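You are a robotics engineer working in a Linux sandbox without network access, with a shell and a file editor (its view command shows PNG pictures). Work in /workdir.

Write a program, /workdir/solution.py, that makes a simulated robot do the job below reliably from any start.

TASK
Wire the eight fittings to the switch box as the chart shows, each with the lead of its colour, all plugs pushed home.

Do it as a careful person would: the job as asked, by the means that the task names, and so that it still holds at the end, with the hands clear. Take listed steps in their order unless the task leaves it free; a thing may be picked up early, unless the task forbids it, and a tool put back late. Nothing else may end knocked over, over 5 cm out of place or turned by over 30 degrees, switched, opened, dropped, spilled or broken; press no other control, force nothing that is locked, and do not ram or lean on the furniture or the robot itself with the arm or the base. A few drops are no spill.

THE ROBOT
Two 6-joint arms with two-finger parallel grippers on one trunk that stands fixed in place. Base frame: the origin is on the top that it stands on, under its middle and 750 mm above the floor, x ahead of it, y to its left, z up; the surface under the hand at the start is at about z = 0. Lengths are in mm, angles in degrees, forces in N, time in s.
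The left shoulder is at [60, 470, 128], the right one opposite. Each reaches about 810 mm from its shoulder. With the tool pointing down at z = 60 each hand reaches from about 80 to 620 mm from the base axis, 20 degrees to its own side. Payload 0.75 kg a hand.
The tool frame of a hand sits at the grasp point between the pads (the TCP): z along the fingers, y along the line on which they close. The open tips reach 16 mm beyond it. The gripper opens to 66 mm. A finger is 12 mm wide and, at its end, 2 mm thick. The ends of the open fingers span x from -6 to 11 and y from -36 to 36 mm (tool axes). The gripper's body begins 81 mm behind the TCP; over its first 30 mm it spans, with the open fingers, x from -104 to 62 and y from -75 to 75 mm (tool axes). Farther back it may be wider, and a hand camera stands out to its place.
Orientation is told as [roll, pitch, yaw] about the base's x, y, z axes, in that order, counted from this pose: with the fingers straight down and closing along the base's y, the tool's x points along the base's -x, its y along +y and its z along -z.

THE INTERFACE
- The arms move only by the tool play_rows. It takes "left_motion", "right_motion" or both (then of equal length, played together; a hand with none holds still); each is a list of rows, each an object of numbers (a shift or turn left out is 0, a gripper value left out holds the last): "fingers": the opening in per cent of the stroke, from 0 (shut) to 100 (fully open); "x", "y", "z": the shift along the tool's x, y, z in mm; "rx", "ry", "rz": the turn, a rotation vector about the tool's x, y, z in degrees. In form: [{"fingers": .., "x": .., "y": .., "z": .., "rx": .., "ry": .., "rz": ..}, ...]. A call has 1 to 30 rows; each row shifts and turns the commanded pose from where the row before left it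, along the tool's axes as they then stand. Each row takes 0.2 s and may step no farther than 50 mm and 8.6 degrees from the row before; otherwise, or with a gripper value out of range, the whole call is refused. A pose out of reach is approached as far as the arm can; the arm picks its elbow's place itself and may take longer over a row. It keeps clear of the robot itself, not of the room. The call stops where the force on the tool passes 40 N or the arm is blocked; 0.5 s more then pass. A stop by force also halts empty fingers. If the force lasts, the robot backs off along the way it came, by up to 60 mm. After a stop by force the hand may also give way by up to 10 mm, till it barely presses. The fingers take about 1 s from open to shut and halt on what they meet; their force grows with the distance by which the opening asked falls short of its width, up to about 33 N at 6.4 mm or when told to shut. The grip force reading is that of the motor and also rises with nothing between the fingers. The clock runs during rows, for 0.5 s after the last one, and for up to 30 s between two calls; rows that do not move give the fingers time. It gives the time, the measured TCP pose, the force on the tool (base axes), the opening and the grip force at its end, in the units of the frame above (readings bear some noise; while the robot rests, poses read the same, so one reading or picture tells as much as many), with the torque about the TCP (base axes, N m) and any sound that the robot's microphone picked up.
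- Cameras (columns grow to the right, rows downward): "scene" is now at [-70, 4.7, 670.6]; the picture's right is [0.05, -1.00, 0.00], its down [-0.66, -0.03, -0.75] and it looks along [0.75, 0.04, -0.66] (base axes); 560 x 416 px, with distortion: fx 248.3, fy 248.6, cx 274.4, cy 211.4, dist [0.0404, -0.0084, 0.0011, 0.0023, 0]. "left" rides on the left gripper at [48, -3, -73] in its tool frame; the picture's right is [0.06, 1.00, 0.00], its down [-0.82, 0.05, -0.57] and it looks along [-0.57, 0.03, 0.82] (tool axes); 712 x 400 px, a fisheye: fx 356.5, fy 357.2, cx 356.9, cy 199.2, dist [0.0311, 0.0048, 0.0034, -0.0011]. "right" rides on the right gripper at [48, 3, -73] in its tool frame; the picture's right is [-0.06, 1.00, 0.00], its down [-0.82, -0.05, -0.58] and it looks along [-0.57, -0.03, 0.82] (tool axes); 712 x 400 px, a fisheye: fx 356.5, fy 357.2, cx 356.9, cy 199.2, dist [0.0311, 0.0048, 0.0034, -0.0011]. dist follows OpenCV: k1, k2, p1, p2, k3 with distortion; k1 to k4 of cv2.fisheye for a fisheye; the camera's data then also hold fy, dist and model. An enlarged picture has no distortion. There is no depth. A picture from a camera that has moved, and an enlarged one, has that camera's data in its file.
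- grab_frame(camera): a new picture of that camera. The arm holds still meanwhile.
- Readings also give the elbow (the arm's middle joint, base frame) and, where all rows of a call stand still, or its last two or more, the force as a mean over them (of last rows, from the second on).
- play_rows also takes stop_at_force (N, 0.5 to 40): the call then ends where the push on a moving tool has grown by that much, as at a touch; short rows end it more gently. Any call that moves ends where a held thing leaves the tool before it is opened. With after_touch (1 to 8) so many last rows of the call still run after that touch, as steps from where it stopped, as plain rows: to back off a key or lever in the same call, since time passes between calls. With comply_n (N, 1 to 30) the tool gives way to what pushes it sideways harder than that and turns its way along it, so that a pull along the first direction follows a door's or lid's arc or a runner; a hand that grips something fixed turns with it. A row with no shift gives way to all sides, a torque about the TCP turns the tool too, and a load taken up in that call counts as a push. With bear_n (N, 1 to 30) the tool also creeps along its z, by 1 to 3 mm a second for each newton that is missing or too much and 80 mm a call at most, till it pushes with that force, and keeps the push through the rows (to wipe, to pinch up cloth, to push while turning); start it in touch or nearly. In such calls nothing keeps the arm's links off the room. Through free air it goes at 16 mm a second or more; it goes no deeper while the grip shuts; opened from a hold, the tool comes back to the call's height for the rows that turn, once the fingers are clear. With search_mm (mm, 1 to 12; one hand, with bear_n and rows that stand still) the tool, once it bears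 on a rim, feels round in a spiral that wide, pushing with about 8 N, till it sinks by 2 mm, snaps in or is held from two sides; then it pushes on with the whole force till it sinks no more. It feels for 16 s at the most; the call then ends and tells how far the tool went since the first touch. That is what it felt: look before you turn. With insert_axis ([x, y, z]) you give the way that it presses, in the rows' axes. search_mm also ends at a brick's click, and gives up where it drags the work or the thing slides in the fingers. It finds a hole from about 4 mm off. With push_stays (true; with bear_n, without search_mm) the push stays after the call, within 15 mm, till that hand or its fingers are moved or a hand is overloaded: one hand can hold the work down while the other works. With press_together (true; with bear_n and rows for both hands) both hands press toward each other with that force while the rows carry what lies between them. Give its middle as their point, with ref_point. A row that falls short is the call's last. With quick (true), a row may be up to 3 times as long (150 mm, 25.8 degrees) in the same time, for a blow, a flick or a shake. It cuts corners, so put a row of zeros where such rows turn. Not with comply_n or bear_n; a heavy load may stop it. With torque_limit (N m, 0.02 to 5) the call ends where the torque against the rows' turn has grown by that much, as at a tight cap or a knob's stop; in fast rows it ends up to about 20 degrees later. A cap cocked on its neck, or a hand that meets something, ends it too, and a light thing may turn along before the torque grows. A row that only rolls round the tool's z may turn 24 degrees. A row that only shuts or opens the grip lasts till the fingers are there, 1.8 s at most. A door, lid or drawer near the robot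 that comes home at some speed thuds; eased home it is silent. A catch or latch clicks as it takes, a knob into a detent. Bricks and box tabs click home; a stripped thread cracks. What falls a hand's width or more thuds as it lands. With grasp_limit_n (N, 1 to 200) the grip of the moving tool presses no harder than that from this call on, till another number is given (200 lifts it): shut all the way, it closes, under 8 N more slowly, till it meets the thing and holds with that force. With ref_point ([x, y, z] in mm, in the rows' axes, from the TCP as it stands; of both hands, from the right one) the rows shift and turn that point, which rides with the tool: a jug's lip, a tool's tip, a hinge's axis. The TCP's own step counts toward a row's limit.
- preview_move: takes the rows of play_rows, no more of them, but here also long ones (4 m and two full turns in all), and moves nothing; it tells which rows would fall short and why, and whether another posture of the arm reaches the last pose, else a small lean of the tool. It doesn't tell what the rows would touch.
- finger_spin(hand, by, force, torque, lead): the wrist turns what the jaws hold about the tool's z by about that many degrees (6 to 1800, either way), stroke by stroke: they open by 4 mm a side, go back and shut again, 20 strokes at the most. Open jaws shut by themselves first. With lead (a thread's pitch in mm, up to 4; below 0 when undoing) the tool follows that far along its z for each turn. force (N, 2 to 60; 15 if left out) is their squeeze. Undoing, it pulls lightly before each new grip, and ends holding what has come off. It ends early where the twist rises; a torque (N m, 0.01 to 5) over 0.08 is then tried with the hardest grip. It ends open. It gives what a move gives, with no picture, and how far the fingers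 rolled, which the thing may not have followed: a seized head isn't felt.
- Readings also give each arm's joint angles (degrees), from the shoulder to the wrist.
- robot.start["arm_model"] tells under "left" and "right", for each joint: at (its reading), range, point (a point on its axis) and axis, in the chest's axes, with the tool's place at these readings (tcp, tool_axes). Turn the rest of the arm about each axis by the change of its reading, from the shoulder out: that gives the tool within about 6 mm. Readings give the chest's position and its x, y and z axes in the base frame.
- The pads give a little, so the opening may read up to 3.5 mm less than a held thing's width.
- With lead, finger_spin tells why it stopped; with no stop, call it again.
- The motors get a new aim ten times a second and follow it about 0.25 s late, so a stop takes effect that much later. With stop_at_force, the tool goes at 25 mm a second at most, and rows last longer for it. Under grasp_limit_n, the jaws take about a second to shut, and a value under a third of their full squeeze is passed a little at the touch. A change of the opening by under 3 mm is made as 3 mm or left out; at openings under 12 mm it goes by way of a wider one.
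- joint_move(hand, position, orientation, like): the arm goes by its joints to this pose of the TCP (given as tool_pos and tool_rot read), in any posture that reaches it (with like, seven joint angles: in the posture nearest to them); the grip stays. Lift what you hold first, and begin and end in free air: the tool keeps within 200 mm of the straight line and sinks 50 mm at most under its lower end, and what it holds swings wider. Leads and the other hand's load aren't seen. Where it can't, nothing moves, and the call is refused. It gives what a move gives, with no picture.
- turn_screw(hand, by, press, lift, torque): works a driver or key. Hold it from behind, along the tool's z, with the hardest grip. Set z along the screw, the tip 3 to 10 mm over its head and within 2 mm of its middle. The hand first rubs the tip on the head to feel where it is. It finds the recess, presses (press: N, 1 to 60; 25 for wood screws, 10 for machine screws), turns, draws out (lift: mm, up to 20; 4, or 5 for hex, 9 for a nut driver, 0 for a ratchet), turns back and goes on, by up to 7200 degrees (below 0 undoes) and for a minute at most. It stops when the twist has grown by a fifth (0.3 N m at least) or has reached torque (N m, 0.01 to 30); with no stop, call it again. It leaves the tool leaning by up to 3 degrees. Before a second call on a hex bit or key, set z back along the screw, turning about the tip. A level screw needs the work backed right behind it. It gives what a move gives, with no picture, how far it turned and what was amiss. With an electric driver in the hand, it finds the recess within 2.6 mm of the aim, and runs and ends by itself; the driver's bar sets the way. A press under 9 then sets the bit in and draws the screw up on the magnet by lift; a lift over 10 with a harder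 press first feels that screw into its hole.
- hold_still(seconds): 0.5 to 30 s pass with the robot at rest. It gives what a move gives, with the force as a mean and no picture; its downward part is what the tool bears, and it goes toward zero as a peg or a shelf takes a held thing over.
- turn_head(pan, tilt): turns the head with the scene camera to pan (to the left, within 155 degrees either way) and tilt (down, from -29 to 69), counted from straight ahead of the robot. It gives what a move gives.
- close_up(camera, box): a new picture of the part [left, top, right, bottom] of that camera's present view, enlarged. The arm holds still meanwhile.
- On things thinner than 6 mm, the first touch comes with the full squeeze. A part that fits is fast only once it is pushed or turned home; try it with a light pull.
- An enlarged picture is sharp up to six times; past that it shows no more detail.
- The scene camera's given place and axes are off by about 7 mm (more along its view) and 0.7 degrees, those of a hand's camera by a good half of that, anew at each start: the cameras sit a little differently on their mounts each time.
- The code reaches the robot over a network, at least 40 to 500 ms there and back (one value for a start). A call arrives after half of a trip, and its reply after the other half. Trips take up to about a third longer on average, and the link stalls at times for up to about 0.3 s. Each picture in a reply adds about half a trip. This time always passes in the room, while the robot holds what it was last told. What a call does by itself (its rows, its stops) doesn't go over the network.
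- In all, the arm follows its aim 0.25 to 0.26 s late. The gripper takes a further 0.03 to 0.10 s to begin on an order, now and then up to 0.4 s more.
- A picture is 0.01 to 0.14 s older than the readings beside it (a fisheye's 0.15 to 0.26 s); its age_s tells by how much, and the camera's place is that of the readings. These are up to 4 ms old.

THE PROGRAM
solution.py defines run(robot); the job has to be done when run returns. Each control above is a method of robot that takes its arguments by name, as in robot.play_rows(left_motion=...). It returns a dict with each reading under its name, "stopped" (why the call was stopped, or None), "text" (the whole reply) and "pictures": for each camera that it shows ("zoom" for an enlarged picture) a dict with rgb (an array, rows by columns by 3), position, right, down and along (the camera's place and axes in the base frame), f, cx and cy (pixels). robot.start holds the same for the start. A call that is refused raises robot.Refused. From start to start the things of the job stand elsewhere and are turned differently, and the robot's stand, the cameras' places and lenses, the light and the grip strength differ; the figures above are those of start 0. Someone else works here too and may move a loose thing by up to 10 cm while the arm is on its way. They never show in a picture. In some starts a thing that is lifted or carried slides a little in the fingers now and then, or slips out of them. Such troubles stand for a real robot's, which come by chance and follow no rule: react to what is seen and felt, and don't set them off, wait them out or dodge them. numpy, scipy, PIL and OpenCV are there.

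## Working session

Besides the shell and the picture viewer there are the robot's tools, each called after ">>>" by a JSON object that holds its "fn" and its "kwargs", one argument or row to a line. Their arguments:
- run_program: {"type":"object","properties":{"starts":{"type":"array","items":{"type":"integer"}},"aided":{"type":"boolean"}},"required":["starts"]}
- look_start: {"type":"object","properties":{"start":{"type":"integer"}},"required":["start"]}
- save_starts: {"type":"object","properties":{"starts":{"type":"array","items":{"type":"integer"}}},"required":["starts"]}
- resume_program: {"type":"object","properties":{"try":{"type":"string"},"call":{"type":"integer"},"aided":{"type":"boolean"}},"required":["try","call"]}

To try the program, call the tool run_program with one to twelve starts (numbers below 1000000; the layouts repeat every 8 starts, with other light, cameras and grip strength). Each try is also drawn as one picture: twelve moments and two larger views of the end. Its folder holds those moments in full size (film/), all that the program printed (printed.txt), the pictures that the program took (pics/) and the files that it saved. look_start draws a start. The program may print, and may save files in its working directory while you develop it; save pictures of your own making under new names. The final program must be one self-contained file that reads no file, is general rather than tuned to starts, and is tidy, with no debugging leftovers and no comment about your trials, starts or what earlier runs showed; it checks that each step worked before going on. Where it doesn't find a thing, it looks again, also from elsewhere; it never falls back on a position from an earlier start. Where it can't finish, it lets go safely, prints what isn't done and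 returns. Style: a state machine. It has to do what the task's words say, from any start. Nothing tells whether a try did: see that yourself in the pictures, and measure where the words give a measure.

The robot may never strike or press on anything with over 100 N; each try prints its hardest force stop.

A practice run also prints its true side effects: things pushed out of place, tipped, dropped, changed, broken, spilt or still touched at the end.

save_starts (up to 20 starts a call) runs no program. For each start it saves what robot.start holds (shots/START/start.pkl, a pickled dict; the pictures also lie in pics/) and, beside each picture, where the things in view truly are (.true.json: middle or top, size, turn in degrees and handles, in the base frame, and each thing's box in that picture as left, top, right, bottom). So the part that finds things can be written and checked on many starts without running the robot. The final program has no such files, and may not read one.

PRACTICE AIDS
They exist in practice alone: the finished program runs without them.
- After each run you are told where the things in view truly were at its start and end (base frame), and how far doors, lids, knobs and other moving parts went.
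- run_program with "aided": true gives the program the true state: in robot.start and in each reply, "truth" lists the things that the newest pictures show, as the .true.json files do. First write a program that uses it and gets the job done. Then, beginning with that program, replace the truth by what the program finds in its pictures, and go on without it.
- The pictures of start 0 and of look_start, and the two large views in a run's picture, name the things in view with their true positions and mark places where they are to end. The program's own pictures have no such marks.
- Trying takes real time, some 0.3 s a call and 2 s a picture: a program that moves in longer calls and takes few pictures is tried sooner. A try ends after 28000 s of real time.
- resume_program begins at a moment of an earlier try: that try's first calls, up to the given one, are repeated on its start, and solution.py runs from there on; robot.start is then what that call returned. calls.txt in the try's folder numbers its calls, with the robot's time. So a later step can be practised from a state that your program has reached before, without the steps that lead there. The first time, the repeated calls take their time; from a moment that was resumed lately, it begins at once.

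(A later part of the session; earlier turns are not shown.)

```bash
cd /workdir; cat src/a_head.py src/d_arm.py src/h_plan.py
```

```text
"""Wires the eight fittings to the switch box as the chart shows.

Lengths are in mm, angles in degrees, forces in N. Poses are 4 x 4 matrices. The board's frame has its
origin under the middle of the switch box, x along the box and away from the robot, and z as in the base.
"""
import copy
import itertools

import cv2
import numpy as np
from scipy.optimize import least_squares, linear_sum_assignment
from scipy.spatial.transform import Rotation as Rot

SIDES = {"left": 1, "right": -1}
UP = np.array([0.0, 0.0, 1.0])

# The board and what stands on it.
PANEL_Z = 36.3
FITTINGS = {  # name: (side, place in its row, height, width of its label, width of the label's text)
    "BOW LIGHT": (-1, 0, 56, 63.1, 55.8), "HORN": (-1, 1, 30, 34.4, 29.5),
    "SOUNDER": (-1, 2, 34, 55.2, 48.4), "BILGE PUMP": (-1, 3, 58, 63.1, 56.0),
    "STERN LIGHT": (1, 0, 52, 63.1, 55.8), "RADIO": (1, 1, 38, 41.3, 35.6),
    "CAMERA": (1, 2, 42, 48.1, 42.1), "BLOWER": (1, 3, 32, 48.2, 42.4),
}
SOCKETS = {name: np.array([-113.0 + 70 * k, 100 * side, 36.5]) for name, (side, k, *_) in FITTINGS.items()}
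SOCKETS.update({str(n + 1): np.array([-90.0 + 60 * (n // 2), 52 * (n % 2) - 26, 36.5]) for n in range(8)})
RAILS = {(side, k): np.array([-122.5 + 35 * k, 235 * side, 24]) for side in (-1, 1) for k in range(8)}
HOLES = {**SOCKETS, **RAILS}
BLOCKS = np.array(  # x, y, half the length, half the width and the height of table, board, box, rails and fittings
    [(0, 0, 2e3, 2e3, 0), (0, 0, 145, 425, 12), (-4, 0, 130, 52, 36.5), (0, 235, 142, 12, 24), (0, -235, 142, 12, 24)]
    + [(70 * k - 105, 96 * side, 23, 34, 36.5) for side, k, *_ in FITTINGS.values()]
    + [(70 * k - 105, 159 * side, 23, 21, height) for side, k, height, *_ in FITTINGS.values()])

# The colours of leads, as shares of white.
COLOURS = {
    "RED": (0.78, 0.22, 0.21), "ORANGE": (0.97, 0.53, 0.22), "YELLOW": (0.97, 0.83, 0.23), "BLUE": (0.27, 0.39, 0.71),
    "PURPLE": (0.45, 0.33, 0.64), "BROWN": (0.54, 0.37, 0.25), "GREY": (0.62, 0.63, 0.63), "WHITE": (0.97, 0.97, 0.96),
}

# A plug's frame: the origin where the pin leaves the barrel, z up the barrel, x toward the cable.
BARREL_HEIGHT, BARREL_RADIUS, TOP_RADIUS, PIN_LENGTH, BOOT_HEIGHT = 24.0, 7.0, 6.0, 9.5, 12.0
TIP, MIDDLE = -PIN_LENGTH * UP, BOOT_HEIGHT * UP

# The inner face of an open finger, in the tool's frame.
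FINGER_OUTLINE = np.array([[20.2, 33, -14.6], [9.4, 33, 16], [-1, 33, 16], [-6.3, 33, -14.6]])


class Trouble(Exception):
    """A step did not work out."""


# ---------------------------------------------------------------- poses

def turn(vector):
    return Rot.from_rotvec(vector, degrees=True).as_matrix()


def turn_of(R):
    return Rot.from_matrix(R).as_rotvec(degrees=True)


def pose(position, R=None):
    T = np.eye(4)
    T[:3, 3] = position
    T[:3, :3] = np.eye(3) if R is None else R
    return T


def from_angles(angles):
    return Rot.from_euler("xyz", angles, degrees=True).as_matrix() @ np.diag([-1.0, 1.0, -1.0])


def to_angles(R):
    return Rot.from_matrix(R @ np.diag([-1.0, 1.0, -1.0])).as_euler("xyz", degrees=True)


def inverse(T):
    return np.linalg.inv(T)


def carried(T, points):
    return np.asarray(points, float) @ T[:3, :3].T + T[:3, 3]


def nudged(T, step):
    """The pose shifted by step[:3] and turned about its own origin by step[3:]."""
    return pose(T[:3, 3] + step[:3], turn(step[3:]) @ T[:3, :3])


def gap(T, goal):
    """The step that nudges T to the goal."""
    return np.r_[goal[:3, 3] - T[:3, 3], turn_of(goal[:3, :3] @ T[:3, :3].T)]


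def swung(T, point, vector):
    """The pose turned about one of its own points."""
    centre = carried(T, point)
    return pose(centre, turn(vector)) @ pose(-centre) @ T


def raised(T, height):
    return pose(T[:3, 3] + height * UP, T[:3, :3])


def unit(v):
    return v / np.maximum(np.linalg.norm(v, axis=-1, keepdims=True), 1e-9)


def length(v):
    return np.linalg.norm(v, axis=-1)


def upward_across(v):
    """The direction at right angles to v that is nearest to straight up."""
    return unit(UP - unit(v) * unit(v)[2])


def lean_of(T):
    return np.degrees(np.arccos(np.clip(T[2, 2], -1, 1)))


def heading(v):
    return np.degrees(np.arctan2(v[1], v[0]))


def direction(azimuth):
    return np.array([np.cos(np.radians(azimuth)), np.sin(np.radians(azimuth)), 0.0])


def wrapped(angle):
    return (angle + 180) % 360 - 180


def upright(place, azimuth):
    return pose(place, turn(azimuth * UP))

# ---------------------------------------------------------------- the arms

JOINTS = [0, 1, 3, 4, 5, 6]
STIFFNESS = np.array([43.0, 350, 300, 85, 75, 10])  # N m per radian
BLOCKED = 12  # a force on the hand at which small corrections are given up


class Chain:
    """An arm's kinematics in the base frame."""

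    def __init__(self, start, side):
        model, chest = start["arm_model"][side], np.array(start["chest position"])
        self.at = np.array(model["at"])[JOINTS]
        self.range = np.array(model["range"])[JOINTS]
        self.points = np.array(model["point"])[JOINTS] + chest
        self.axes = unit(np.array(model["axis"])[JOINTS])
        self.tool = pose(model["tcp"] + chest, Rot.from_matrix(np.array(model["tool_axes"]).T).as_matrix())
        self.wrist = carried(inverse(self.tool), self.points[4])
        self.stretch = length(self.points[2] - self.points[1]) + length(self.points[4] - self.points[2])

    def forward(self, q):
        """The tool's pose, its Jacobian and a point of each joint."""
        T, points, axes = np.eye(4), [], []
        for point, axis, R in zip(self.points, self.axes, turn(self.axes * (q - self.at)[:, None])):
            points.append(carried(T, point))
            axes.append(T[:3, :3] @ axis)
            T = T @ pose(point - R @ point, R)
        T, points, axes = T @ self.tool, np.array(points), np.array(axes)
        return T, np.vstack([np.radians(np.cross(axes, T[:3, 3] - points)).T, axes.T]), points

    def solve(self, T, q):
        """The joint angles near q that give the pose, or None."""
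        for _ in range(40):
            reached, jacobian, _ = self.forward(q)
            error = gap(reached, T)
            if np.abs(error).max() < 2e-3:
                return q
            step = np.linalg.solve(jacobian.T @ jacobian + 1e-4 * np.eye(6), jacobian.T @ error)
            q = np.clip(q + step * min(1, 20 / np.abs(step).max()), *self.range.T)
        return None


class Arm:
    """One arm with its camera. Its poses are the hand's true ones in the board's frame.

    A Kalman filter learns from the board's marks how these follow from the readings:
    hand = base @ chain(readings + offsets) @ flange.
    """

    def __init__(self, robot, side):
        self.robot, self.side = robot, side
        self.chain = Chain(robot.start, side)
        self.q = np.array(robot.start[f"{side}_joint angles"])[JOINTS]
        self.note(robot.start)
        self.given_mount = inverse(self.read) @ View(robot.start["pictures"][side]).read
        self.lead, self.chart, self.white = np.mean(self.play(self.q), 0), Chart(), None
        self.start_over(np.eye(4))

    def start_over(self, base):
        """Forgets what was learnt, and begins from a rough pose of the robot's base."""
        self.base, self.flange, self.offsets, self.mount = base, np.eye(4), np.zeros(6), self.given_mount
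        self.doubt = np.diag(np.array([25, 25, 4, 0.5, 0.5, 4, 4, 4, 4, 1.5, 1.5, 1.5, 1, 1, 1.5, 2.5, 2.5, 2.5]) ** 2)
        self.q_seen = self.q

    def allow_for_a_push(self):
        """Widens the doubt about the board's place."""
        self.doubt[:6, :6] += np.diag([2, 2, 0, 0, 0, 0.5]) ** 2

    def note(self, reply):
        self.reply = reply
        self.read = pose(reply[f"{self.side}_tool_pos"], from_angles(reply[f"{self.side}_tool_rot"]))
        self.width, self.force = reply[f"{self.side}_gripper_width"], length(reply[f"{self.side}_wrist_force"])
        angles = np.array(reply[f"{self.side}_joint angles"])[JOINTS]
        solved = self.chain.solve(self.read, angles)
        self.q = solved if solved is not None and np.abs(solved - angles).max() < 0.15 else angles

    def hand_at(self, q):
        return self.base @ self.chain.forward(q + self.offsets)[0] @ self.flange

    @property
    def hand(self):
        return self.hand_at(self.q)

    def joints_for(self, T, near=None):
        """The readings at which the hand has the pose, or None."""
        near = self.q if near is None else near
        q = self.chain.solve(inverse(self.base) @ T @ inverse(self.flange), near + self.offsets)
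        return None if q is None else q - self.offsets

    # Moving

    def play(self, q):
        """By how much each joint's command leads its reading while it moves down, and while it moves up."""
        points = self.chain.forward(q)[2]
        reach = length((points[4] - points[0])[:2])
        return (np.array([-0.3, -0.0038 * reach, -1.1, -0.05, -0.05, -0.3]),
                np.array([0.3, -0.0008 * reach, -0.1, 0.2, 0.05, 0.3]))

    def send(self, rows, **options):
        self.note(self.robot.play_rows(**{f"{self.side}_motion": rows}, **options))
        return self.reply

    def move(self, *goals, pace=30.0, fingers=None, **options):
        """Straight through the goals at pace mm a row, bending in where they are too far; False if stopped."""
        path, T, goals = [self.q], self.hand, list(goals)
        while goals:
            goal = self.within_reach(goals[0])
            end = self.joints_for(goal, path[-1] * [1, 1, 1, 1, 1, 0])
            if end is not None and abs(end[5] - path[-1][5]) > 120 and len(path) < 200:
                goal = pose((T[:3, 3] + goal[:3, 3]) / 2, self.hand_at((path[-1] + end) / 2)[:3, :3])
            else:
                goals.pop(0)
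            step = gap(T, goal)
            count = int(np.ceil(max(length(step[:3]) / pace, length(step[3:]) / 7, 1e-3)))
            for k in range(1, count + 1):
                q = self.joints_for(self.within_reach(nudged(T, step * k / count)), path[-1])
                path += [] if q is None else [q]
            if q is None and not goals:
                raise Trouble(f"the {self.side} arm cannot reach that far")
            T = goal
        return self.follow(path, fingers, **options)

    def follow(self, path, fingers=None, **options):
        """Along a path of joint angles, taking up the joints' play ahead of the motion; False if stopped."""
        low, high = self.play(self.q)
        slack = 0.25 * (high - low) * (np.ptp(path, axis=0) < 0.02)
        aims, lead = [], np.clip(self.lead, low + slack, high - slack)
        for q, following in zip(path, path[1:]):
            low, high = self.play(following)
            share = np.clip(np.abs(following - q) / 0.2, 0, 1)
            lead = lead + share * (np.where(following > q, high, low) - lead)
            aims += [q + lead] * (not aims) + [following + lead]
        if not self.aim(aims, fingers, **options):
            return False
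        driven = np.abs(self.q - path[0]) > 0.2
        self.lead = np.clip(np.where(driven, lead, self.lead), *self.play(self.q))
        return True

    def aim(self, aims, fingers=None, **options):
        """Commands these joint angles one after the other; False if stopped."""
        poses = [self.chain.forward(aim)[0] for aim in [self.q + self.lead, *aims]]
        rows = [row for a, b in zip(poses, poses[1:]) for row in rows_between(a, b)] + [{"x": 0.0}] * 2
        if fingers is not None:
            rows[0] = {**rows[0], "fingers": fingers / 0.66}
        for first in range(0, len(rows), 30):
            if self.send(rows[first:first + 30], **options)["stopped"]:
                self.lead = np.mean(self.play(self.q), 0)
                return False
        self.lead = aims[-1] - self.q
        return True

    def press(self, point, depth, force):
        """Pushes a point that rides with the hand straight down by the depth, and on with the force (or up, below 0)."""
        goal = self.joints_for(raised(self.hand, -depth))
        if goal is None:
            raise Trouble(f"the {self.side} arm cannot reach that far")
        T, jacobian, _ = self.chain.forward(self.q + self.offsets)
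        lever = T[:3, :3] @ carried(self.flange, point)
        torque = np.degrees(jacobian[:3].T) @ -UP + jacobian[3:].T @ np.cross(lever, -UP)
        bend = np.degrees(force * torque / 1000 / STIFFNESS)
        low, high = self.play(self.q)
        lead = (low + high) / 2 + np.clip(bend / 0.5, -1, 1) * (high - low) / 2
        return self.aim([self.q + lead + share * (goal - self.q + bend) for share in np.linspace(0, 1, 9)])

    def slope(self, point):
        """How a point that rides with the hand moves for each degree that the shoulder alone bends."""
        return carried(self.hand_at(self.q + np.eye(6)[1]), point) - carried(self.hand, point)

    def sink(self, point, height):
        """Brings a point that rides with the hand to a height by the shoulder alone, so that no play can shift it."""
        step = np.eye(6)[1] * (height - carried(self.hand, point)[2]) / self.slope(point)[2]
        low, high = self.play(self.q)
        lead = np.clip(self.lead, 0.75 * low + 0.25 * high, 0.25 * low + 0.75 * high)
        lead[1] = (high if step[1] > 0 else low)[1]
        if not self.aim([self.q + lead + share * step for share in np.linspace(0, 1, 7)]):
            raise Trouble(f"the {self.side} hand was stopped on its way")

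    def land(self, point, place):
        """Sets a point that rides with the hand lightly down on a place; tells how far off that it came to rest."""
        for _ in range(3):
            if 3.5 < carried(self.hand, point)[2] - place[2] < 9:
                break
            self.sink(point, place[2] + 6)
        slope = self.slope(point)
        self.trim(point, place + slope / slope[2] * (carried(self.hand, point)[2] - place[2]), 0.4)
        self.sink(point, place[2] - 4)
        return carried(self.hand, point) - place

    def relax(self):
        self.aim([self.q + np.mean(self.play(self.q), 0)])

    def go(self, *goals, **options):
        if not self.move(*goals, **options):
            raise Trouble(f"the {self.side} hand was stopped on its way")

    def trim(self, point, place, within):
        """Brings a point that rides with the hand over a place, by the wrist alone, which has little play."""
        for _ in range(5):
            error = (place - carried(self.hand, point))[:2]
            if length(error) < within or self.force > BLOCKED:
                break
            effect = [(carried(self.hand_at(self.q + step), point) - carried(self.hand, point))[:2] for step in np.eye(6)[3:5]]
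            step = np.zeros(6)
            step[3:5] = np.clip(np.linalg.lstsq(np.array(effect).T, 0.8 * error, rcond=None)[0], -1.5, 1.5)
            if not self.follow([self.q, self.q + step]):
                break
        return length((place - carried(self.hand, point))[:2])

    def settle(self, point, place, within):
        """Brings a point that rides with the hand from close by to a place; tells how far off that it stays."""
        self.trim(point, place, within)
        for _ in range(2):
            if 2 * within < abs(carried(self.hand, point)[2] - place[2]) < 8 and self.force < BLOCKED:
                self.sink(point, place[2])
                self.trim(point, place, within)
        return length(place - carried(self.hand, point))

    @property
    def shoulder(self):
        return carried(self.base, self.chain.points[1])

    def spare(self, T):
        """By how much (mm) the arm is short of being stretched when the hand has the pose."""
        return self.chain.stretch - length(carried(T @ inverse(self.flange), self.chain.wrist) - self.shoulder)

    def limbs(self, T):
        """Where shoulder, elbow and wrist are when the hand has the pose."""
        shoulder, wrist = self.shoulder, carried(T @ inverse(self.flange), self.chain.wrist)
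        rise = np.sqrt(max(self.chain.stretch ** 2 - length(wrist - shoulder) ** 2, 0)) / 2
        return np.array([shoulder, (shoulder + wrist) / 2 + rise * upward_across(wrist - shoulder), wrist])

    def clearance(self, T):
        """How near the middle of the upper arm or the forearm comes to the chart when the hand has the pose."""
        joints = self.limbs(T)
        return np.inf if self.chart.pose is None else self.chart.distance(np.linspace(joints[:2], joints[1:], 20)).min()

    def steerable(self, T):
        """Whether, with the hand at the pose, the wrist is bent down far enough to steer it, and short of its end."""
        _, elbow, wrist = self.limbs(T)
        return T[:3, 2] @ upward_across(wrist - elbow) < -0.25 and T[:3, 2] @ unit(wrist - elbow) > -0.51

    def within_reach(self, T):
        for _ in range(20):
            if self.spare(T) > 2:
                break
            T = pose(T[:3, 3] + unit((self.shoulder - T[:3, 3]) * [1, 1, 0]) * (2.5 - self.spare(T)), T[:3, :3])
        return T

    def highest(self, T, lift):
        """The pose raised by the lift, or by as much of it as the arm can."""
        while lift > 0 and self.spare(raised(T, lift)) < 4:
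            lift -= 3
        return raised(T, max(lift, 0))

    def grip(self, opening):
        self.send([{"fingers": opening / 0.66}] + [{"x": 0.0}] * 2)
        return self.width

    # Looking

    def seeing(self, point, azimuth, distance, least_tilt=0, ray=(-0.36, 0, 0.93)):
        """A pose within reach from which the camera sees a point along a ray of the tool's frame."""
        outward = heading(point - self.shoulder)
        for tilt in range(0, 50, 5):
            R = turn(-tilt * direction(outward + 90)) @ from_angles([0, -least_tilt, azimuth])
            T = pose(point - R @ (unit(np.array(ray)) * distance + self.mount[:3, 3]), R)
            if self.spare(T) > 15 and self.clearance(T) > 52 and self.steerable(T):
                break
        return T

    def picture(self):
        view = View(self.robot.grab_frame(camera=self.side)["pictures"][self.side])
        view.T = self.hand @ self.mount
        return view

    def zoom(self, view, point, half):
        """An enlarged picture of the part of the view around a point."""
        middle = np.clip(view.project(point), half, np.array(view.grey.shape[::-1]) - half)
        box = [int(v) for v in (*(middle - half), *(middle + half))]
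        zoomed = View(self.robot.close_up(camera=self.side, box=box)["pictures"]["zoom"])
        zoomed.T, zoomed.white = view.T, self.white
        return zoomed

    def fix(self, view, wide=0):
        """Corrects the hand's pose by the marks in the view; tells how many were found."""
        drift = np.minimum(np.abs(self.q - self.q_seen), 20) * 0.001
        doubt = self.doubt + np.diag(np.r_[np.zeros(12), drift])
        hand = self.hand
        effect = np.zeros((6, 18))
        effect[:, :6] = np.eye(6)
        effect[:3, 3:6] = np.radians(np.cross(np.eye(3), hand[:3, 3])).T
        effect[:, 6:12] = np.kron(np.eye(2), hand[:3, :3])
        effect[:, 12:] = np.kron(np.eye(2), self.base[:3, :3]) @ self.chain.forward(self.q + self.offsets)[1]
        spread = effect @ doubt @ effect.T + np.diag([0.15, 0.15, 0.15, 0.05, 0.05, 0.05]) ** 2
        whiten = np.linalg.inv(np.linalg.cholesky(spread))

        def misfit(step):
            error = (view.project(places, nudged(hand, step) @ self.mount) - pixels) / 0.7
            damped = error * (np.log1p(length(error) ** 2 / 4) * 4 / (length(error) ** 2 + 1e-9))[:, None] ** 0.5
            return np.r_[(error if radius > 20 else damped).ravel(), whiten @ step]

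        step = np.zeros(6)
        view.T = hand @ self.mount
        for radius in (wide, 10, 4) if wide else (7, 3):
            places, pixels = agreeing_marks(view, radius) if radius > 20 else near_marks(view, radius)
            if len(places) < 3:
                break
            fit = least_squares(misfit, step)
            step = fit.x
            view.T = nudged(hand, step) @ self.mount
        count = int(np.sum(length(view.project(places) - pixels) < 2))
        if count < (7 if wide else 3):
            view.T = hand @ self.mount
            return 0
        gain = doubt @ effect.T @ np.linalg.inv(spread)
        change = gain @ step
        self.doubt = doubt - gain @ (spread - np.linalg.inv(fit.jac.T @ fit.jac)) @ gain.T
        self.base = pose(change[:3], turn(change[3:6])) @ self.base
        self.flange = self.flange @ pose(change[6:9], turn(change[9:12]))
        self.offsets = self.offsets + change[12:]
        self.flange = self.flange @ inverse(self.hand) @ nudged(hand, step)
        self.q_seen = self.q
        return count


def rows_between(a, b):
    """The rows that lead from one commanded pose to another."""
    step = gap(a, b)
    count = int(np.ceil(max(length(step[:3]) / 48, length(step[3:]) / 8.3, 1e-3)))
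    rows = []
    for k in range(count):
        axes = nudged(a, step * k / count)[:3, :3]
        values = np.r_[step[:3] @ axes, step[3:] @ axes] / count
        rows.append(dict(zip(("x", "y", "z", "rx", "ry", "rz"), values.tolist())))
    return rows



# ---------------------------------------------------------------- planning

PINCH = np.array([3.0, 0.0, 7.5])  # the point of the tool that is put on the barrel's axis
OPENING, HOLDING = 28, 14
GAPS = np.array([-148.0, -78, -8, 62, 132])  # between the fittings of a row
BODY = np.array([(x, y, -89, 12) for x in range(-96, 55, 25) for y in range(-66, 67, 22)])  # balls: middle and radius


def finger_edges(z):
    """From where to where a finger reaches along the tool's x, and how thick it is."""
    return -1 - 0.17 * (16 - z), 9.4 + 0.35 * (16 - z), 2 + 0.41 * (16 - z)


def hand_balls(opening):
    """The hand's shape: balls for the body, and points along the fingers' edges."""
    z = np.array([16.0, 10, 3, -6, -18, -35, -60])
    low, high, thickness = finger_edges(z)
    return np.vstack([BODY, *(np.c_[x, side * (opening / 2 + out * thickness), z, 0 * z]
                              for x in (low, high) for side in (-1, 1) for out in (0, 1))])


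def hold(tilt, skew, back=0):
    """The hand's pose in the frame of the plug that it holds: by its middle, or higher where the boot is in the way."""
    R = from_angles([0, -tilt, 180 + skew])
    for height in np.arange(15, 26):
        grasp = pose(height * UP - R @ (PINCH + [0, 0, back]), R)
        x, y, z = carried(inverse(grasp), [MIDDLE + [d, 0, 0] for d in range(8, 21, 3)]).T
        low, high, _ = finger_edges(z)
        if not np.any((np.abs(y) > 4.5) & (x > low - 4.5) & (x < high + 4.5) & (z < 20.5) & (abs(wrapped(2 * skew)) > 60)):
            break
    return grasp


def unsteadiness(grasp):
    """What it costs to push a plug home with this hold."""
    tilt, height = lean_of(-grasp), carried(grasp, PINCH)[2]
    if tilt > 52 or height > 20.5:
        return np.inf
    return (tilt / 20) ** 2 + 4 * grasp[0, 1] ** 2 + (grasp[1, 1] > 0) + max(0, height - 17) ** 2 / 2


UPRIGHT_HOLDS = [hold(tilt, skew) for tilt in range(0, 46, 5) for skew in (*range(-30, 31, 10), *range(150, 211, 10))]
ALL_HOLDS = [hold(tilt, skew, back) for back in (0, 3) for tilt in range(-90, 91, 10) for skew in range(0, 360, 15)]
ALL_HOLDS = [grasp for grasp in ALL_HOLDS if carried(grasp, PINCH)[2] < 23]


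def cable_azimuth(socket, other):
    """The way that a cable is to leave a socket for the other one, so as to keep off the rest, and the leeway in that."""
    here, there = SOCKETS[socket], SOCKETS[other]
    side, away = np.sign(here[1]), np.sign(here[0] - there[0])
    taut = length(here - there) > 190
    if socket in FITTINGS:
        too_tall = FITTINGS[socket][2] > here[2] + BOOT_HEIGHT  # for the cable to pass over it
        return heading([0.45 * (-1 if too_tall else away) * (not taut), side]), 25
    passage = GAPS[np.argmin(np.abs(GAPS - here[0] + 10 * away))]
    return heading([passage + (24 if taut else 8) * away - here[0], 74 * side]), 7


def berth(hole, rest, partner):
    """The way that a cable would leave a rail's hole, and a cost for its strain, given how its plugs lay at rest."""
    shift, apart, side = length((rest[:3, 3] - RAILS[hole])[:2]), partner[:3, 3] - RAILS[hole], hole[0]
    if shift < 70:
        return heading(rest[:3, 0]), (shift / 50) ** 2
    if abs(apart[1]) < 40:
        return 90 * side, 2 + ((length(apart) - 35) / 40) ** 2
    return heading([np.sign(apart[0]), 0.25 * side]), 2 + ((length(apart) - 205) / 40) ** 2


def urgency(lead):
    """Leads from the middle of a rail go first, as that leaves the others room to swing; then the nearer ones."""
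    x = sum(RAILS[plug.place][0] for plug in lead)
    return -lead[0].place[0], abs(x) > 140, x


class Planner:
    """Chooses how an arm holds a plug and how it sets it down, among the other plugs."""

    def __init__(self, arm, others):
        self.arm = arm
        tops = [carried(other, BARREL_HEIGHT * UP) for other in others]
        self.blocks = np.vstack([BLOCKS, *((x, y, 6, 6, z) for x, y, z in tops)])
        self.balls = {opening: hand_balls(opening) for opening in (OPENING, HOLDING)}

    def room(self, T, opening):
        """How near the hand comes to anything that stands on the table."""
        points, radii = carried(T, self.balls[opening][:, :3])[:, None], self.balls[opening][:, 3:]
        beyond = np.dstack([np.abs(points[..., :2] - self.blocks[:, :2]) - self.blocks[:, 2:4], points[..., 2] - self.blocks[:, 4]])
        return np.min(length(np.maximum(beyond, 0)) + np.minimum(beyond.max(2), 0) - radii)

    def awkwardness(self, T, lift, opening):
        """What it costs to work with the hand at a pose and up to lift mm above it."""
        spare = self.arm.spare(raised(T, lift))
        twist = abs(wrapped(heading(T[:3, 1]) - 90 - heading(T[:3, 3] - self.arm.shoulder)))
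        if spare < 4 or twist > 150 or not self.arm.steerable(T):
            return np.inf
        room, clearance = self.room(T, opening), self.arm.clearance(T)
        if room < -0.5 or clearance < 35:
            return np.inf
        near = max(0, 60 - clearance) ** 2 / 80 + max(0, 3.5 - room) ** 2 / 2
        return max(0, 25 - spare) ** 2 / 100 + max(0, twist - 110) ** 2 / 400 + near + 10 * T[2, 1] ** 2

    def seating(self, grasp, socket, other, bound=np.inf):
        """The cost and the plug's pose for pushing it into a socket with this hold."""
        (azimuth, leeway), steady, best = cable_azimuth(socket, other), unsteadiness(grasp), (np.inf, None)
        for off in sorted(range(-4 * leeway, 4 * leeway + 1, leeway // 2), key=abs):
            if steady + (off / leeway) ** 2 < min(best[0], bound):
                end = upright(SOCKETS[socket], azimuth + off)
                cost = steady + (off / leeway) ** 2 + self.awkwardness(raised(end, 1) @ grasp, 29, HOLDING)
                best = min(best, (cost, end), key=lambda plan: plan[0])
        return best

    def standing(self, grasp, berths, bound=np.inf):
        """The cost, the hole and the plug's pose, leaning if need be, for setting its pin in a rail with this hold."""
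        best = (np.inf, None, None)
        options = [(strain + (off / 30) ** 2 + (lean / 12) ** 2, hole, azimuth + off, lean) for hole, azimuth, strain in berths
                   for off in range(-120, 121, 20) for lean in range(-40, 41, 10)]
        for cost, hole, azimuth, lean in sorted(options):
            if cost >= min(best[0], bound):
                break
            end = upright(RAILS[hole] + 2 * UP, azimuth)
            entry = swung(end, TIP, lean * unit((end @ grasp)[:3, 1] * [1, 1, 0]))
            cost += sum(self.awkwardness(T, 25, HOLDING) for T in (raised(entry, 4) @ grasp, pivoted(entry @ grasp, grasp, end))) / 2
            best = min(best, (cost, hole, entry), key=lambda plan: plan[0])
        return best

    def taking(self, plug, holds, sequel):
        """The cost and the hold that suit a plug's pose best, together with the sequel(hold, bound)."""
        best = (np.inf, None)
        for grasp in holds:
            cost = self.awkwardness(plug @ grasp, 45, OPENING)
            if cost < best[0]:
                best = min(best, (cost + sequel(grasp, best[0] - cost), grasp), key=lambda plan: plan[0])
        return best


def pivoted(hand, grasp, plug):
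    """The hand, shifted but not turned, once the plug that it pinches has swung to this pose."""
    pivot = carried(grasp, PINCH) * UP
    return pose(carried(plug, pivot) - hand[:3, :3] @ carried(inverse(grasp), pivot), hand[:3, :3])
```

```bash
cd /workdir; cat dev/show3.py; python3 dev/show3.py v 0.9 3 028_start207:70,71,72,73,74,75,149,150,151,152,153,154
```

```text
# python3 dev/show3.py kind scale ncols run:ids[,ids] ...
exec(open('/workdir/dev/lib.py').read())
kind=sys.argv[1]; sc=float(sys.argv[2]); nc=int(sys.argv[3]); ims=[];labs=[]
for a in sys.argv[4:]:
    r,ids=a.split(':')
    for t in ids.split(','):
        tag,hand,mount,v,z,T=pickle.load(open(glob.glob('/workdir/runs/%s'%r)[0]+'/it/%s.pkl'%t,'rb'))
        w=asview(z if kind in 'zZ' else v)
        if w is None: continue
        im=bgr(w)
        if T is not None and kind in 'zv':
            dots(im,w.project(carried(T,[[6*np.cos(a),6*np.sin(a),24] for a in np.arange(0,6.28,.26)])),r=2 if kind=='z' else 1); dots(im,w.project(carried(T,[[d,0,12] for d in range(8,30,2)])),(0,255,0),2 if kind=='z' else 1); dots(im,w.project(carried(T,[[0,0,-d] for d in range(0,10,2)])),(255,255,0),2 if kind=='z' else 1)
        ims.append(cv2.resize(im,None,fx=sc,fy=sc,interpolation=cv2.INTER_AREA)); labs.append('%s %s %s'%(r[-1],t,tag))
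mont(ims,nc,labels=labs)
```

View /workdir/tmp/m.png

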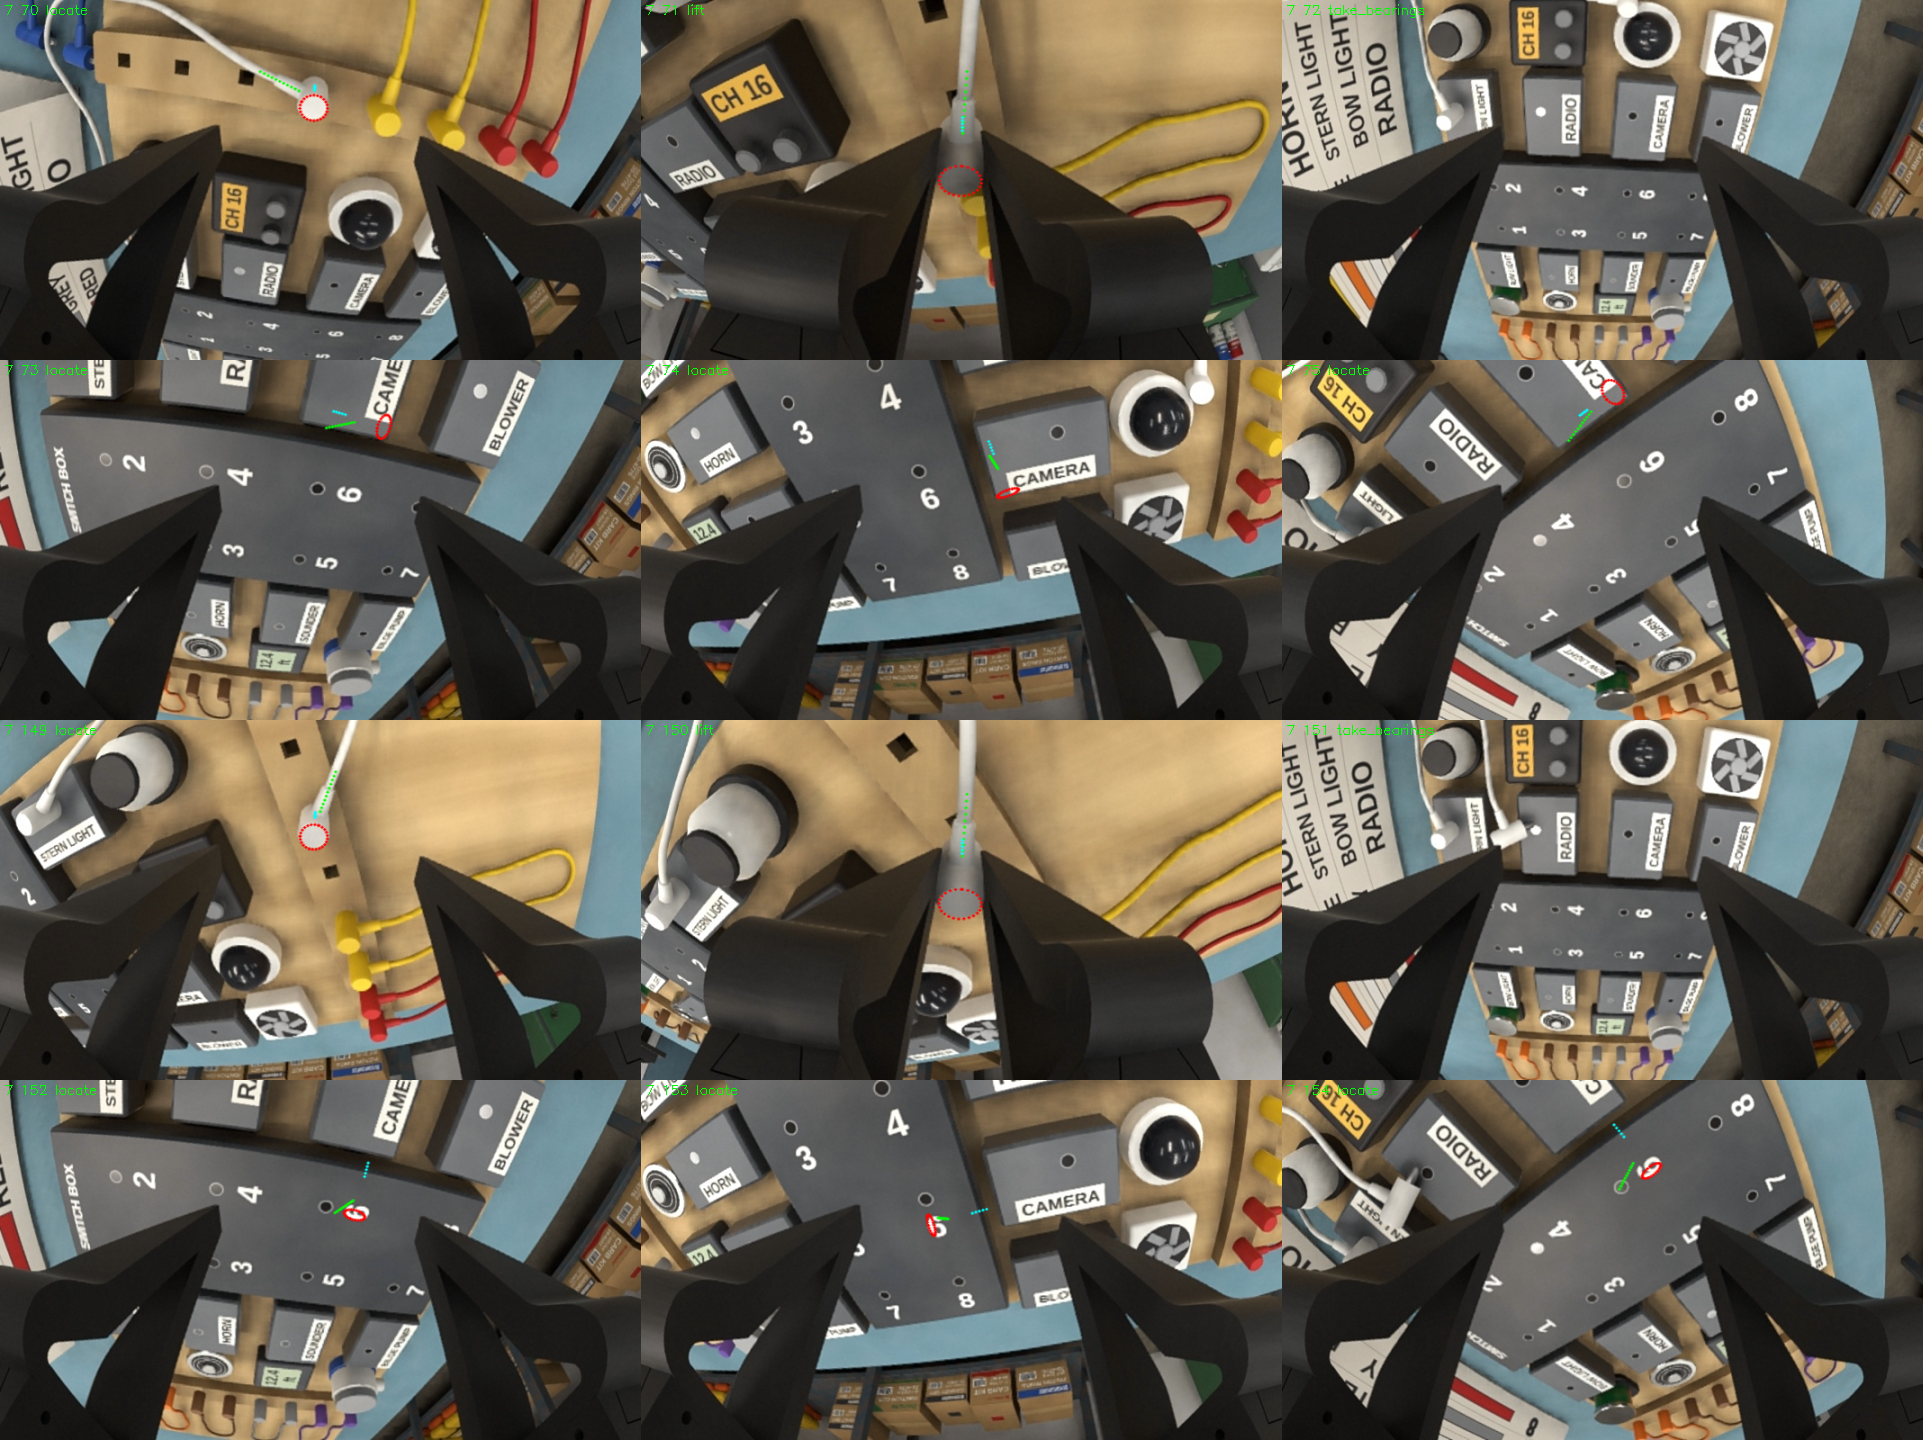

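```bash
cd /workdir; grep -n -B6 -A8 "left the tool" runs/028_start207/log.txt | cut -c1-260 | head -70; ls runs/028_start207 runs/028_start207/* | head -30
```

```text
78-    settle t 141.6 [-10.9 230.9  48.8] [  4.3   5.  -16. ] F [-0.5, -0.7, -0.7] w 27.5 0.6
79-    grip t 143.3 [-11.  230.9  48.8] [  4.3   5.1 -16. ] F [-0.4, 0.4, 0.8] w 12.6 12.6
80-lift t 143.3
81-    [22] marks 3 corr [ 0.1  0.   0.1 -0.  -0.   0. ]
82-    [22] plug 0.87 [-16.2 235.2  44. ] [11.3 -9. ] held lean 15 boot 166 off [ 0.  -1.  -0.5] [-1.6  1.3  0.6] hold [-0.   0.2 15.9] 9
83-carry t 145.5
84:    !! 149.1 stopped in row 8 (left hand): the held thing left the tool; the commanded pose is now the measured one ['stopped in row 8 (left hand): the held thing left the tool; the commanded pose is now the measured one']
85-  TROUBLE the left hand was stopped on its way
86-recover t 149.1
87-    grip t 152.2 [ -3.4 189.7 127.3] [  2.5   2.9 -26.4] F [-1.2, 1.2, -0.6] w 28.1 28.1
88-take_bearings t 154.5
89-    [23] marks 26 corr [-0.1  0.1 -0.   0.   0.  -0. ]
90-plan t 158.1
91-    way left 3.0 [  0. -20. 150.] h 18
92-    way right none
--
327-    settle t 629.5 [-16.8 234.9  47.5] [ -0.1 -10.2 -16.4] F [-0.9, -0.3, 0.8] w 27.5 1.2
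328-    grip t 631.1 [-16.7 235.6  47.6] [ -0.1 -10.2 -16.4] F [-1.1, 0.1, 1.5] w 12.6 12.6
329-lift t 631.1
330-    [71] marks 3 corr [ 0.1  0.   0.  -0.  -0.  -0. ]
331-    [71] plug 0.82 [-15.3 236.   41.5] [-0.4 -0.7] held lean 1 boot 164 off [ 0.7 -0.7 -0.9] [-0.7 -0.2  0.1] hold [ 0.2  0.2 15.3] 10
332-carry t 633.2
333:    !! 638.9 stopped in row 16 (left hand): the held thing left the tool; the commanded pose is now the measured one ['stopped in row 16 (left hand): the held thing left the tool; the commanded pose is now the measured one']
334-  TROUBLE the left hand was stopped on its way
335-recover t 638.9
336-    grip t 642.1 [ 25.   45.2 124.6] [ -0.7 -10.  -63.9] F [-1.1, 0.8, -0.2] w 28.1 28.1
337-take_bearings t 644.6
338-    [72] marks 26 corr [-1.   0.6  0.3  0.  -0.   0.1]
339-plan t 647.7
340-    way left 1.9 [  0. -10. 180.] h 18
341-    way right 17.3 [  0. -50. -30.] h 17
--
547-    settle t 1483.6 [-50.3 235.   47.1] [ -0.4  -8.9 -36.2] F [0.3, -0.9, 0.7] w 27.5 1.1
548-    grip t 1485.2 [-50.3 235.   47.1] [ -0.4  -8.9 -36.1] F [-0.4, 0.0, -0.3] w 12.6 12.6
549-lift t 1485.2
550-    [150] marks 6 corr [-0.1 -0.1 -0.1  0.   0.  -0. ]
551-    [150] plug 0.83 [-50.5 235.   41.5] [ 0.6 -0.6] held lean 1 boot 144 off [ 0.2 -0.1 -0.2] [-0.1 -0.1  0.2] hold [ 0.6  0.2 14.4] 10
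552-carry t 1487.4
553:    !! 1493.4 stopped in row 17 (left hand): the held thing left the tool; the commanded pose is now the measured one ['stopped in row 17 (left hand): the held thing left the tool; the commanded pose is now the measured one']
554-  TROUBLE the left hand was stopped on its way
555-recover t 1493.4
556-    grip t 1496.5 [ 23.7  41.2 126.7] [ -0.5  -9.7 -66.1] F [1.5, -0.7, 0.5] w 28.1 28.1
557-take_bearings t 1499.0
558-    [151] marks 27 corr [-0.2  0.3  0.3 -0.   0.  -0. ]
559-plan t 1502.2
560-    way left 1.9 [  0. -10. 180.] h 18
561-    way right 14.9 [  0. -50. -30.] h 17
--
653-    settle t 1827.0 [-49.4 233.4  46.9] [  0.9  -7.8 -28.2] F [0.6, 0.2, 0.8] w 27.5 1.2
654-    grip t 1828.6 [-49.3 233.2  46.7] [  0.9  -7.9 -28.2] F [0.3, 0.1, 4.0] w 12.6 12.6
655-lift t 1828.6
656-    [184] marks 4 corr [-0.1 -0.2  0.2 -0.  -0.  -0.1]
657-    [184] plug 0.87 [-50.4 234.   41.8] [ 1.  -1.9] held lean 2 boot 152 off [-0.  -0.4 -0.8] [-0.5  0.3  0.1] hold [-0.1  0.2 14.4] 10
658-carry t 1830.8
659:    !! 1836.5 stopped in row 16 (left hand): the held thing left the tool; the commanded pose is now the measured one ['stopped in row 16 (left hand): the held thing left the tool; the commanded pose is now the measured one']
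660-  TROUBLE the left hand was stopped on its way
661-recover t 1836.5
662-    grip t 1839.8 [ 19.8  49.2 125.9] [ -0.3  -9.3 -64.4] F [-2.1, 2.2, -1.1] w 28.1 28.1
663-take_bearings t 1842.3
664-    [185] marks 27 corr [0.  0.2 0.  0.  0.  0.1]
665-plan t 1845.1
666-    way left 1.9 [  0. -10. 180.] h 18
667-    way right 16.2 [  0. -50. -30.] h 17
--
862-    settle t 2696.3 [-15.4 235.9  49.1] [  0.  -10.2 -17.7] F [-0.8, 1.0, 1.3] w 27.5 1.3
863-    grip t 2698.3 [-15.4 235.7  49.1] [ -0.  -10.3 -17.7] F [-1.0, 1.4, -0.5] w 12.6 12.6
864-lift t 2698.3
865-    [261] marks 3 corr [-0.2 -0.  -0.   0.   0.  -0. ]
866-    [261] plug 0.87 [-15.9 235.3  41.1] [-0.6  0. ] held lean 1 boot 163 off [ 0.2 -1.4 -0.9] [-0.7  0.1  0.6] hold [-0.1  0.2 16.6] 10
867-carry t 2700.4
runs/028_start207/calls.txt
runs/028_start207/film.png
runs/028_start207/log.txt
runs/028_start207/printed.txt
runs/028_start207/solution.py

runs/028_start207:
calls.txt
film
film.png
it
log.txt
pics
printed.txt
solution.py

runs/028_start207/film:
00_0s.png
01_76s.png
02_217s.png
03_476s.png
04_845s.png
05_1323s.png
06_1842s.png
07_2839s.png
08_3325s.png
09_3885s.png
10_4776s.png
11_5426s.png
```

```bash
cd /workdir; python3 - <<'E'
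import cv2,glob,numpy as np
fs=sorted(glob.glob('runs/028_start207/film/*.png'))
ims=[cv2.imread(f) for f in fs]
print(ims[0].shape)
sel=[2,3,4,5,6,7]
cv2.imwrite('tmp/m.png',np.vstack([np.hstack([ims[i] for i in sel[:3]]),np.hstack([ims[i] for i in sel[3:]])]))
E
python3 dev/story.py 028_start207 0 640; python3 dev/story.py 028_start303 0 2500
```

```text
(400, 640, 3)

76 WHITE (1, 2) -> STERN LIGHT left #13 0.96 s(-52,235,25) l0 b90 way0.0[0,180]h15 #14 0.86 h(-52,235,42) l0 b90 h15/0 endSTERN LIGHT b110 l0 ENTER #18 0.80 h(-113,100,36) l1 b112 h14/2 RELEASE #19 0.92 s(-113,100,37) l1 b112 
125 WHITE (1, 3) -> 6 left #21 0.81 s(-18,234,27) l15 b165 way0.3[-10,180]h15 #22 0.87 h(-16,235,44) l15 b166 h16/9 SLIP:row 8 !!left hand was stopped on its way @(-3,190,127) 
158 WHITE None -> 6 left #25 0.86 l(-23,199,22) l24 b143 way3.1[-20,150]h15 !!fingers do not get to  @(-20,189,55) 
187 WHITE None -> 6 left #28 0.76 l(-24,199,22) l25 b143 way3.2[-20,150]h15 !!fingers do not get to  @(-19,190,55) 
215 WHITE None -> 6 left #31 0.81 l(-24,199,22) l25 b143 way3.1[-20,150]h15 !!cannot be taken as it lies @(-24,198,109) 
239 WHITE STERN LIGHT -> STERN LIGHT left #33 0.93 s(-113,100,37) l1 b112 way0.0[0,180]h15 #34 0.84 h(-110,96,55) l1 b112 h15/1 TOW endSTERN LIGHT b110 l0 ENTER #39 0.80 h(-113,100,36) l0 b111 h15/0 RELEASE #40 0.93 s(-113,100,37) l1 b111 
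324 WHITE None -> 6 left #42 0.06 l(29,303,38) l149 b114 SEARCH #46 0.83 l(-67,391,14) l89 b-131 !!cannot be taken as it lies @(-76,406,111) 
394 WHITE STERN LIGHT -> STERN LIGHT left #48 0.94 s(-113,100,38) l1 b111 way0.0[0,180]h15 #49 0.79 h(-108,93,60) l2 b111 h16/1 TOW endSTERN LIGHT b110 l0 ENTER #55 0.80 h(-112,100,59) l4 b115 h17/0 endSTERN LIGHT b110 l0 ENTER #58 0.87 h(-113,100,37) l1 b110 h17/0 RELEASE #59 0.93 s(-113,100,37) l1 b110 
509 WHITE None -> 6 left #61 0.08 l(38,308,26) l111 b9 SEARCH #65 0.90 l(-67,376,19) l60 b-128 way36.5[40,60]h22 #66 0.80 h(-66,377,34) l59 b-127 h22/39 end(1, 3) b166 l10 STAND #69 0.78 h(-17,235,25) l8 b166 h22/37 RELEASE 
617 WHITE (1, 3) -> 6 left #70 0.94 s(-17,236,25) l0 b164 way0.3[-10,180]h15 #71 0.82 h(-15,236,42) l1 b164 h15/10 SLIP:row 16 !!left hand was stopped on its way @(25,45,125)

68 WHITE (1, 2) -> STERN LIGHT left #13 0.96 s(-52,235,25) l0 b90 way0.0[0,180]h15 #14 0.91 h(-52,235,40) l0 b90 h14/0 endSTERN LIGHT b110 l0 ENTER #18 0.88 h(-113,100,37) l1 b110 h14/0 RELEASE #19 0.94 s(-113,100,37) l1 b110 
112 WHITE (1, 3) -> 6 left #21 0.81 s(-18,234,27) l14 b161 way0.3[-10,180]h15 #22 0.82 h(-15,234,43) l13 b162 h15/10 DROP 0.6 [ 10. 108. 115.] !!dropped @(12,107,126) 
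144 WHITE None -> 6 left #26 0.81 l(-3,114,22) l29 b119 !!cannot be taken as it lies @(17,113,112) 
180 WHITE STERN LIGHT -> STERN LIGHT left #28 0.93 s(-113,100,37) l1 b110 way0.0[0,180]h15 #29 0.85 h(-109,94,62) l1 b110 h14/0 TOW endSTERN LIGHT b110 l0 ENTER #34 0.83 h(-113,100,36) l1 b110 h14/0 RELEASE #35 0.94 s(-113,100,38) l1 b110 
258 WHITE None -> 6 left #37 0.11 l(10,290,20) l25 b-62 SEARCH #41 0.92 l(-66,378,19) l60 b-135 way36.1[40,60]h22 #42 0.80 h(-64,378,34) l60 b-135 h23/40 end(1, 3) b166 l10 STAND #46 0.71 h(-16,235,27) l5 b168 h21/35 RELEASE 
350 WHITE (1, 3) -> 6 left #48 0.90 s(-17,235,26) l16 b164 way0.7[-10,170]h15 #49 0.88 h(-17,235,45) l15 b164 h15/10 SLIP:row 15 !!left hand was stopped on its way @(21,60,122) 
381 WHITE None -> 6 left #53 0.49 l(50,85,33) l78 b159 SEARCH #110 0.44 l(100,161,39) l119 b64 !!is not to be found @(114,160,105) 
1006 WHITE STERN LIGHT -> STERN LIGHT left #113 0.88 s(-113,101,39) l1 b110 way0.0[0,180]h15 #114 0.80 h(-110,98,54) l1 b110 h16/0 TOW endSTERN LIGHT b110 l0 ENTER #119 0.85 h(-113,100,36) l2 b116 h16/2 RELEASE #120 0.93 s(-113,100,37) l1 b116 
1098 WHITE None -> 6 left #122 0.06 l(41,310,28) l113 b34 SEARCH #126 0.92 l(-63,382,21) l60 b-135 way37.4[40,60]h22 #127 0.79 h(-59,383,36) l57 b-135 h24/37 end(1, 2) b166 l10 STAND #130 0.78 h(-52,236,26) l7 b166 h24/35 RELEASE 
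1202 WHITE (1, 2) -> 6 left #132 0.85 s(-52,236,27) l15 b154 way0.3[-10,180]h15 #133 0.79 h(-49,236,44) l14 b153 h15/9 SLIP:row 16 !!left hand was stopped on its way @(19,59,125) 
1233 WHITE None -> 6 left #136 0.33 l(48,86,34) l82 b-16 SEARCH #185 0.52 l(103,163,39) l117 b-0 !!is not to be found @(102,170,106) 
1806 WHITE STERN LIGHT -> STERN LIGHT left #188 0.85 s(-113,100,38) l2 b116 way0.0[0,180]h15 #189 0.82 h(-108,95,53) l2 b116 h14/2 TOW endSTERN LIGHT b110 l0 ENTER #194 0.88 h(-113,100,36) l0 b111 h14/2 RELEASE #195 0.93 s(-113,100,38) l1 b111 
1891 WHITE None -> 6 left #197 0.06 l(30,289,3) l63 b-96 SEARCH #200 0.93 l(-59,382,20) l60 b-138 way38.3[40,60]h22 #203 0.35 h(-70,397,49) l119 b-142 h2/139 end(1, 3) b166 l0 end(1, 3) b166 l0 STAND #210 0.74 h(-17,234,25) l1 b165 h22/11 RELEASE 
1986 WHITE (1, 3) -> 6 left #212 0.86 s(-18,236,26) l10 b155 way0.3[-10,180]h15 #213 0.82 h(-17,234,42) l10 b156 h13/10 SLIP:row 15 !!left hand was stopped on its way @(22,62,125) 
2015 WHITE None -> 6 left #217 0.39 l(59,90,20) l37 b93 SEARCH #228 0.94 l(-18,155,48) l11 b137 way0.7[-10,180]h15 #229 0.89 h(-18,155,62) l11 b138 h13/11 SLIP:row 10 !!left hand was stopped on its way @(18,55,125) 
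2183 WHITE None -> 6 left #232 0.29 l(36,67,24) l72 b97 SEARCH #266 0.87 l(-61,141,45) l61 b111
```

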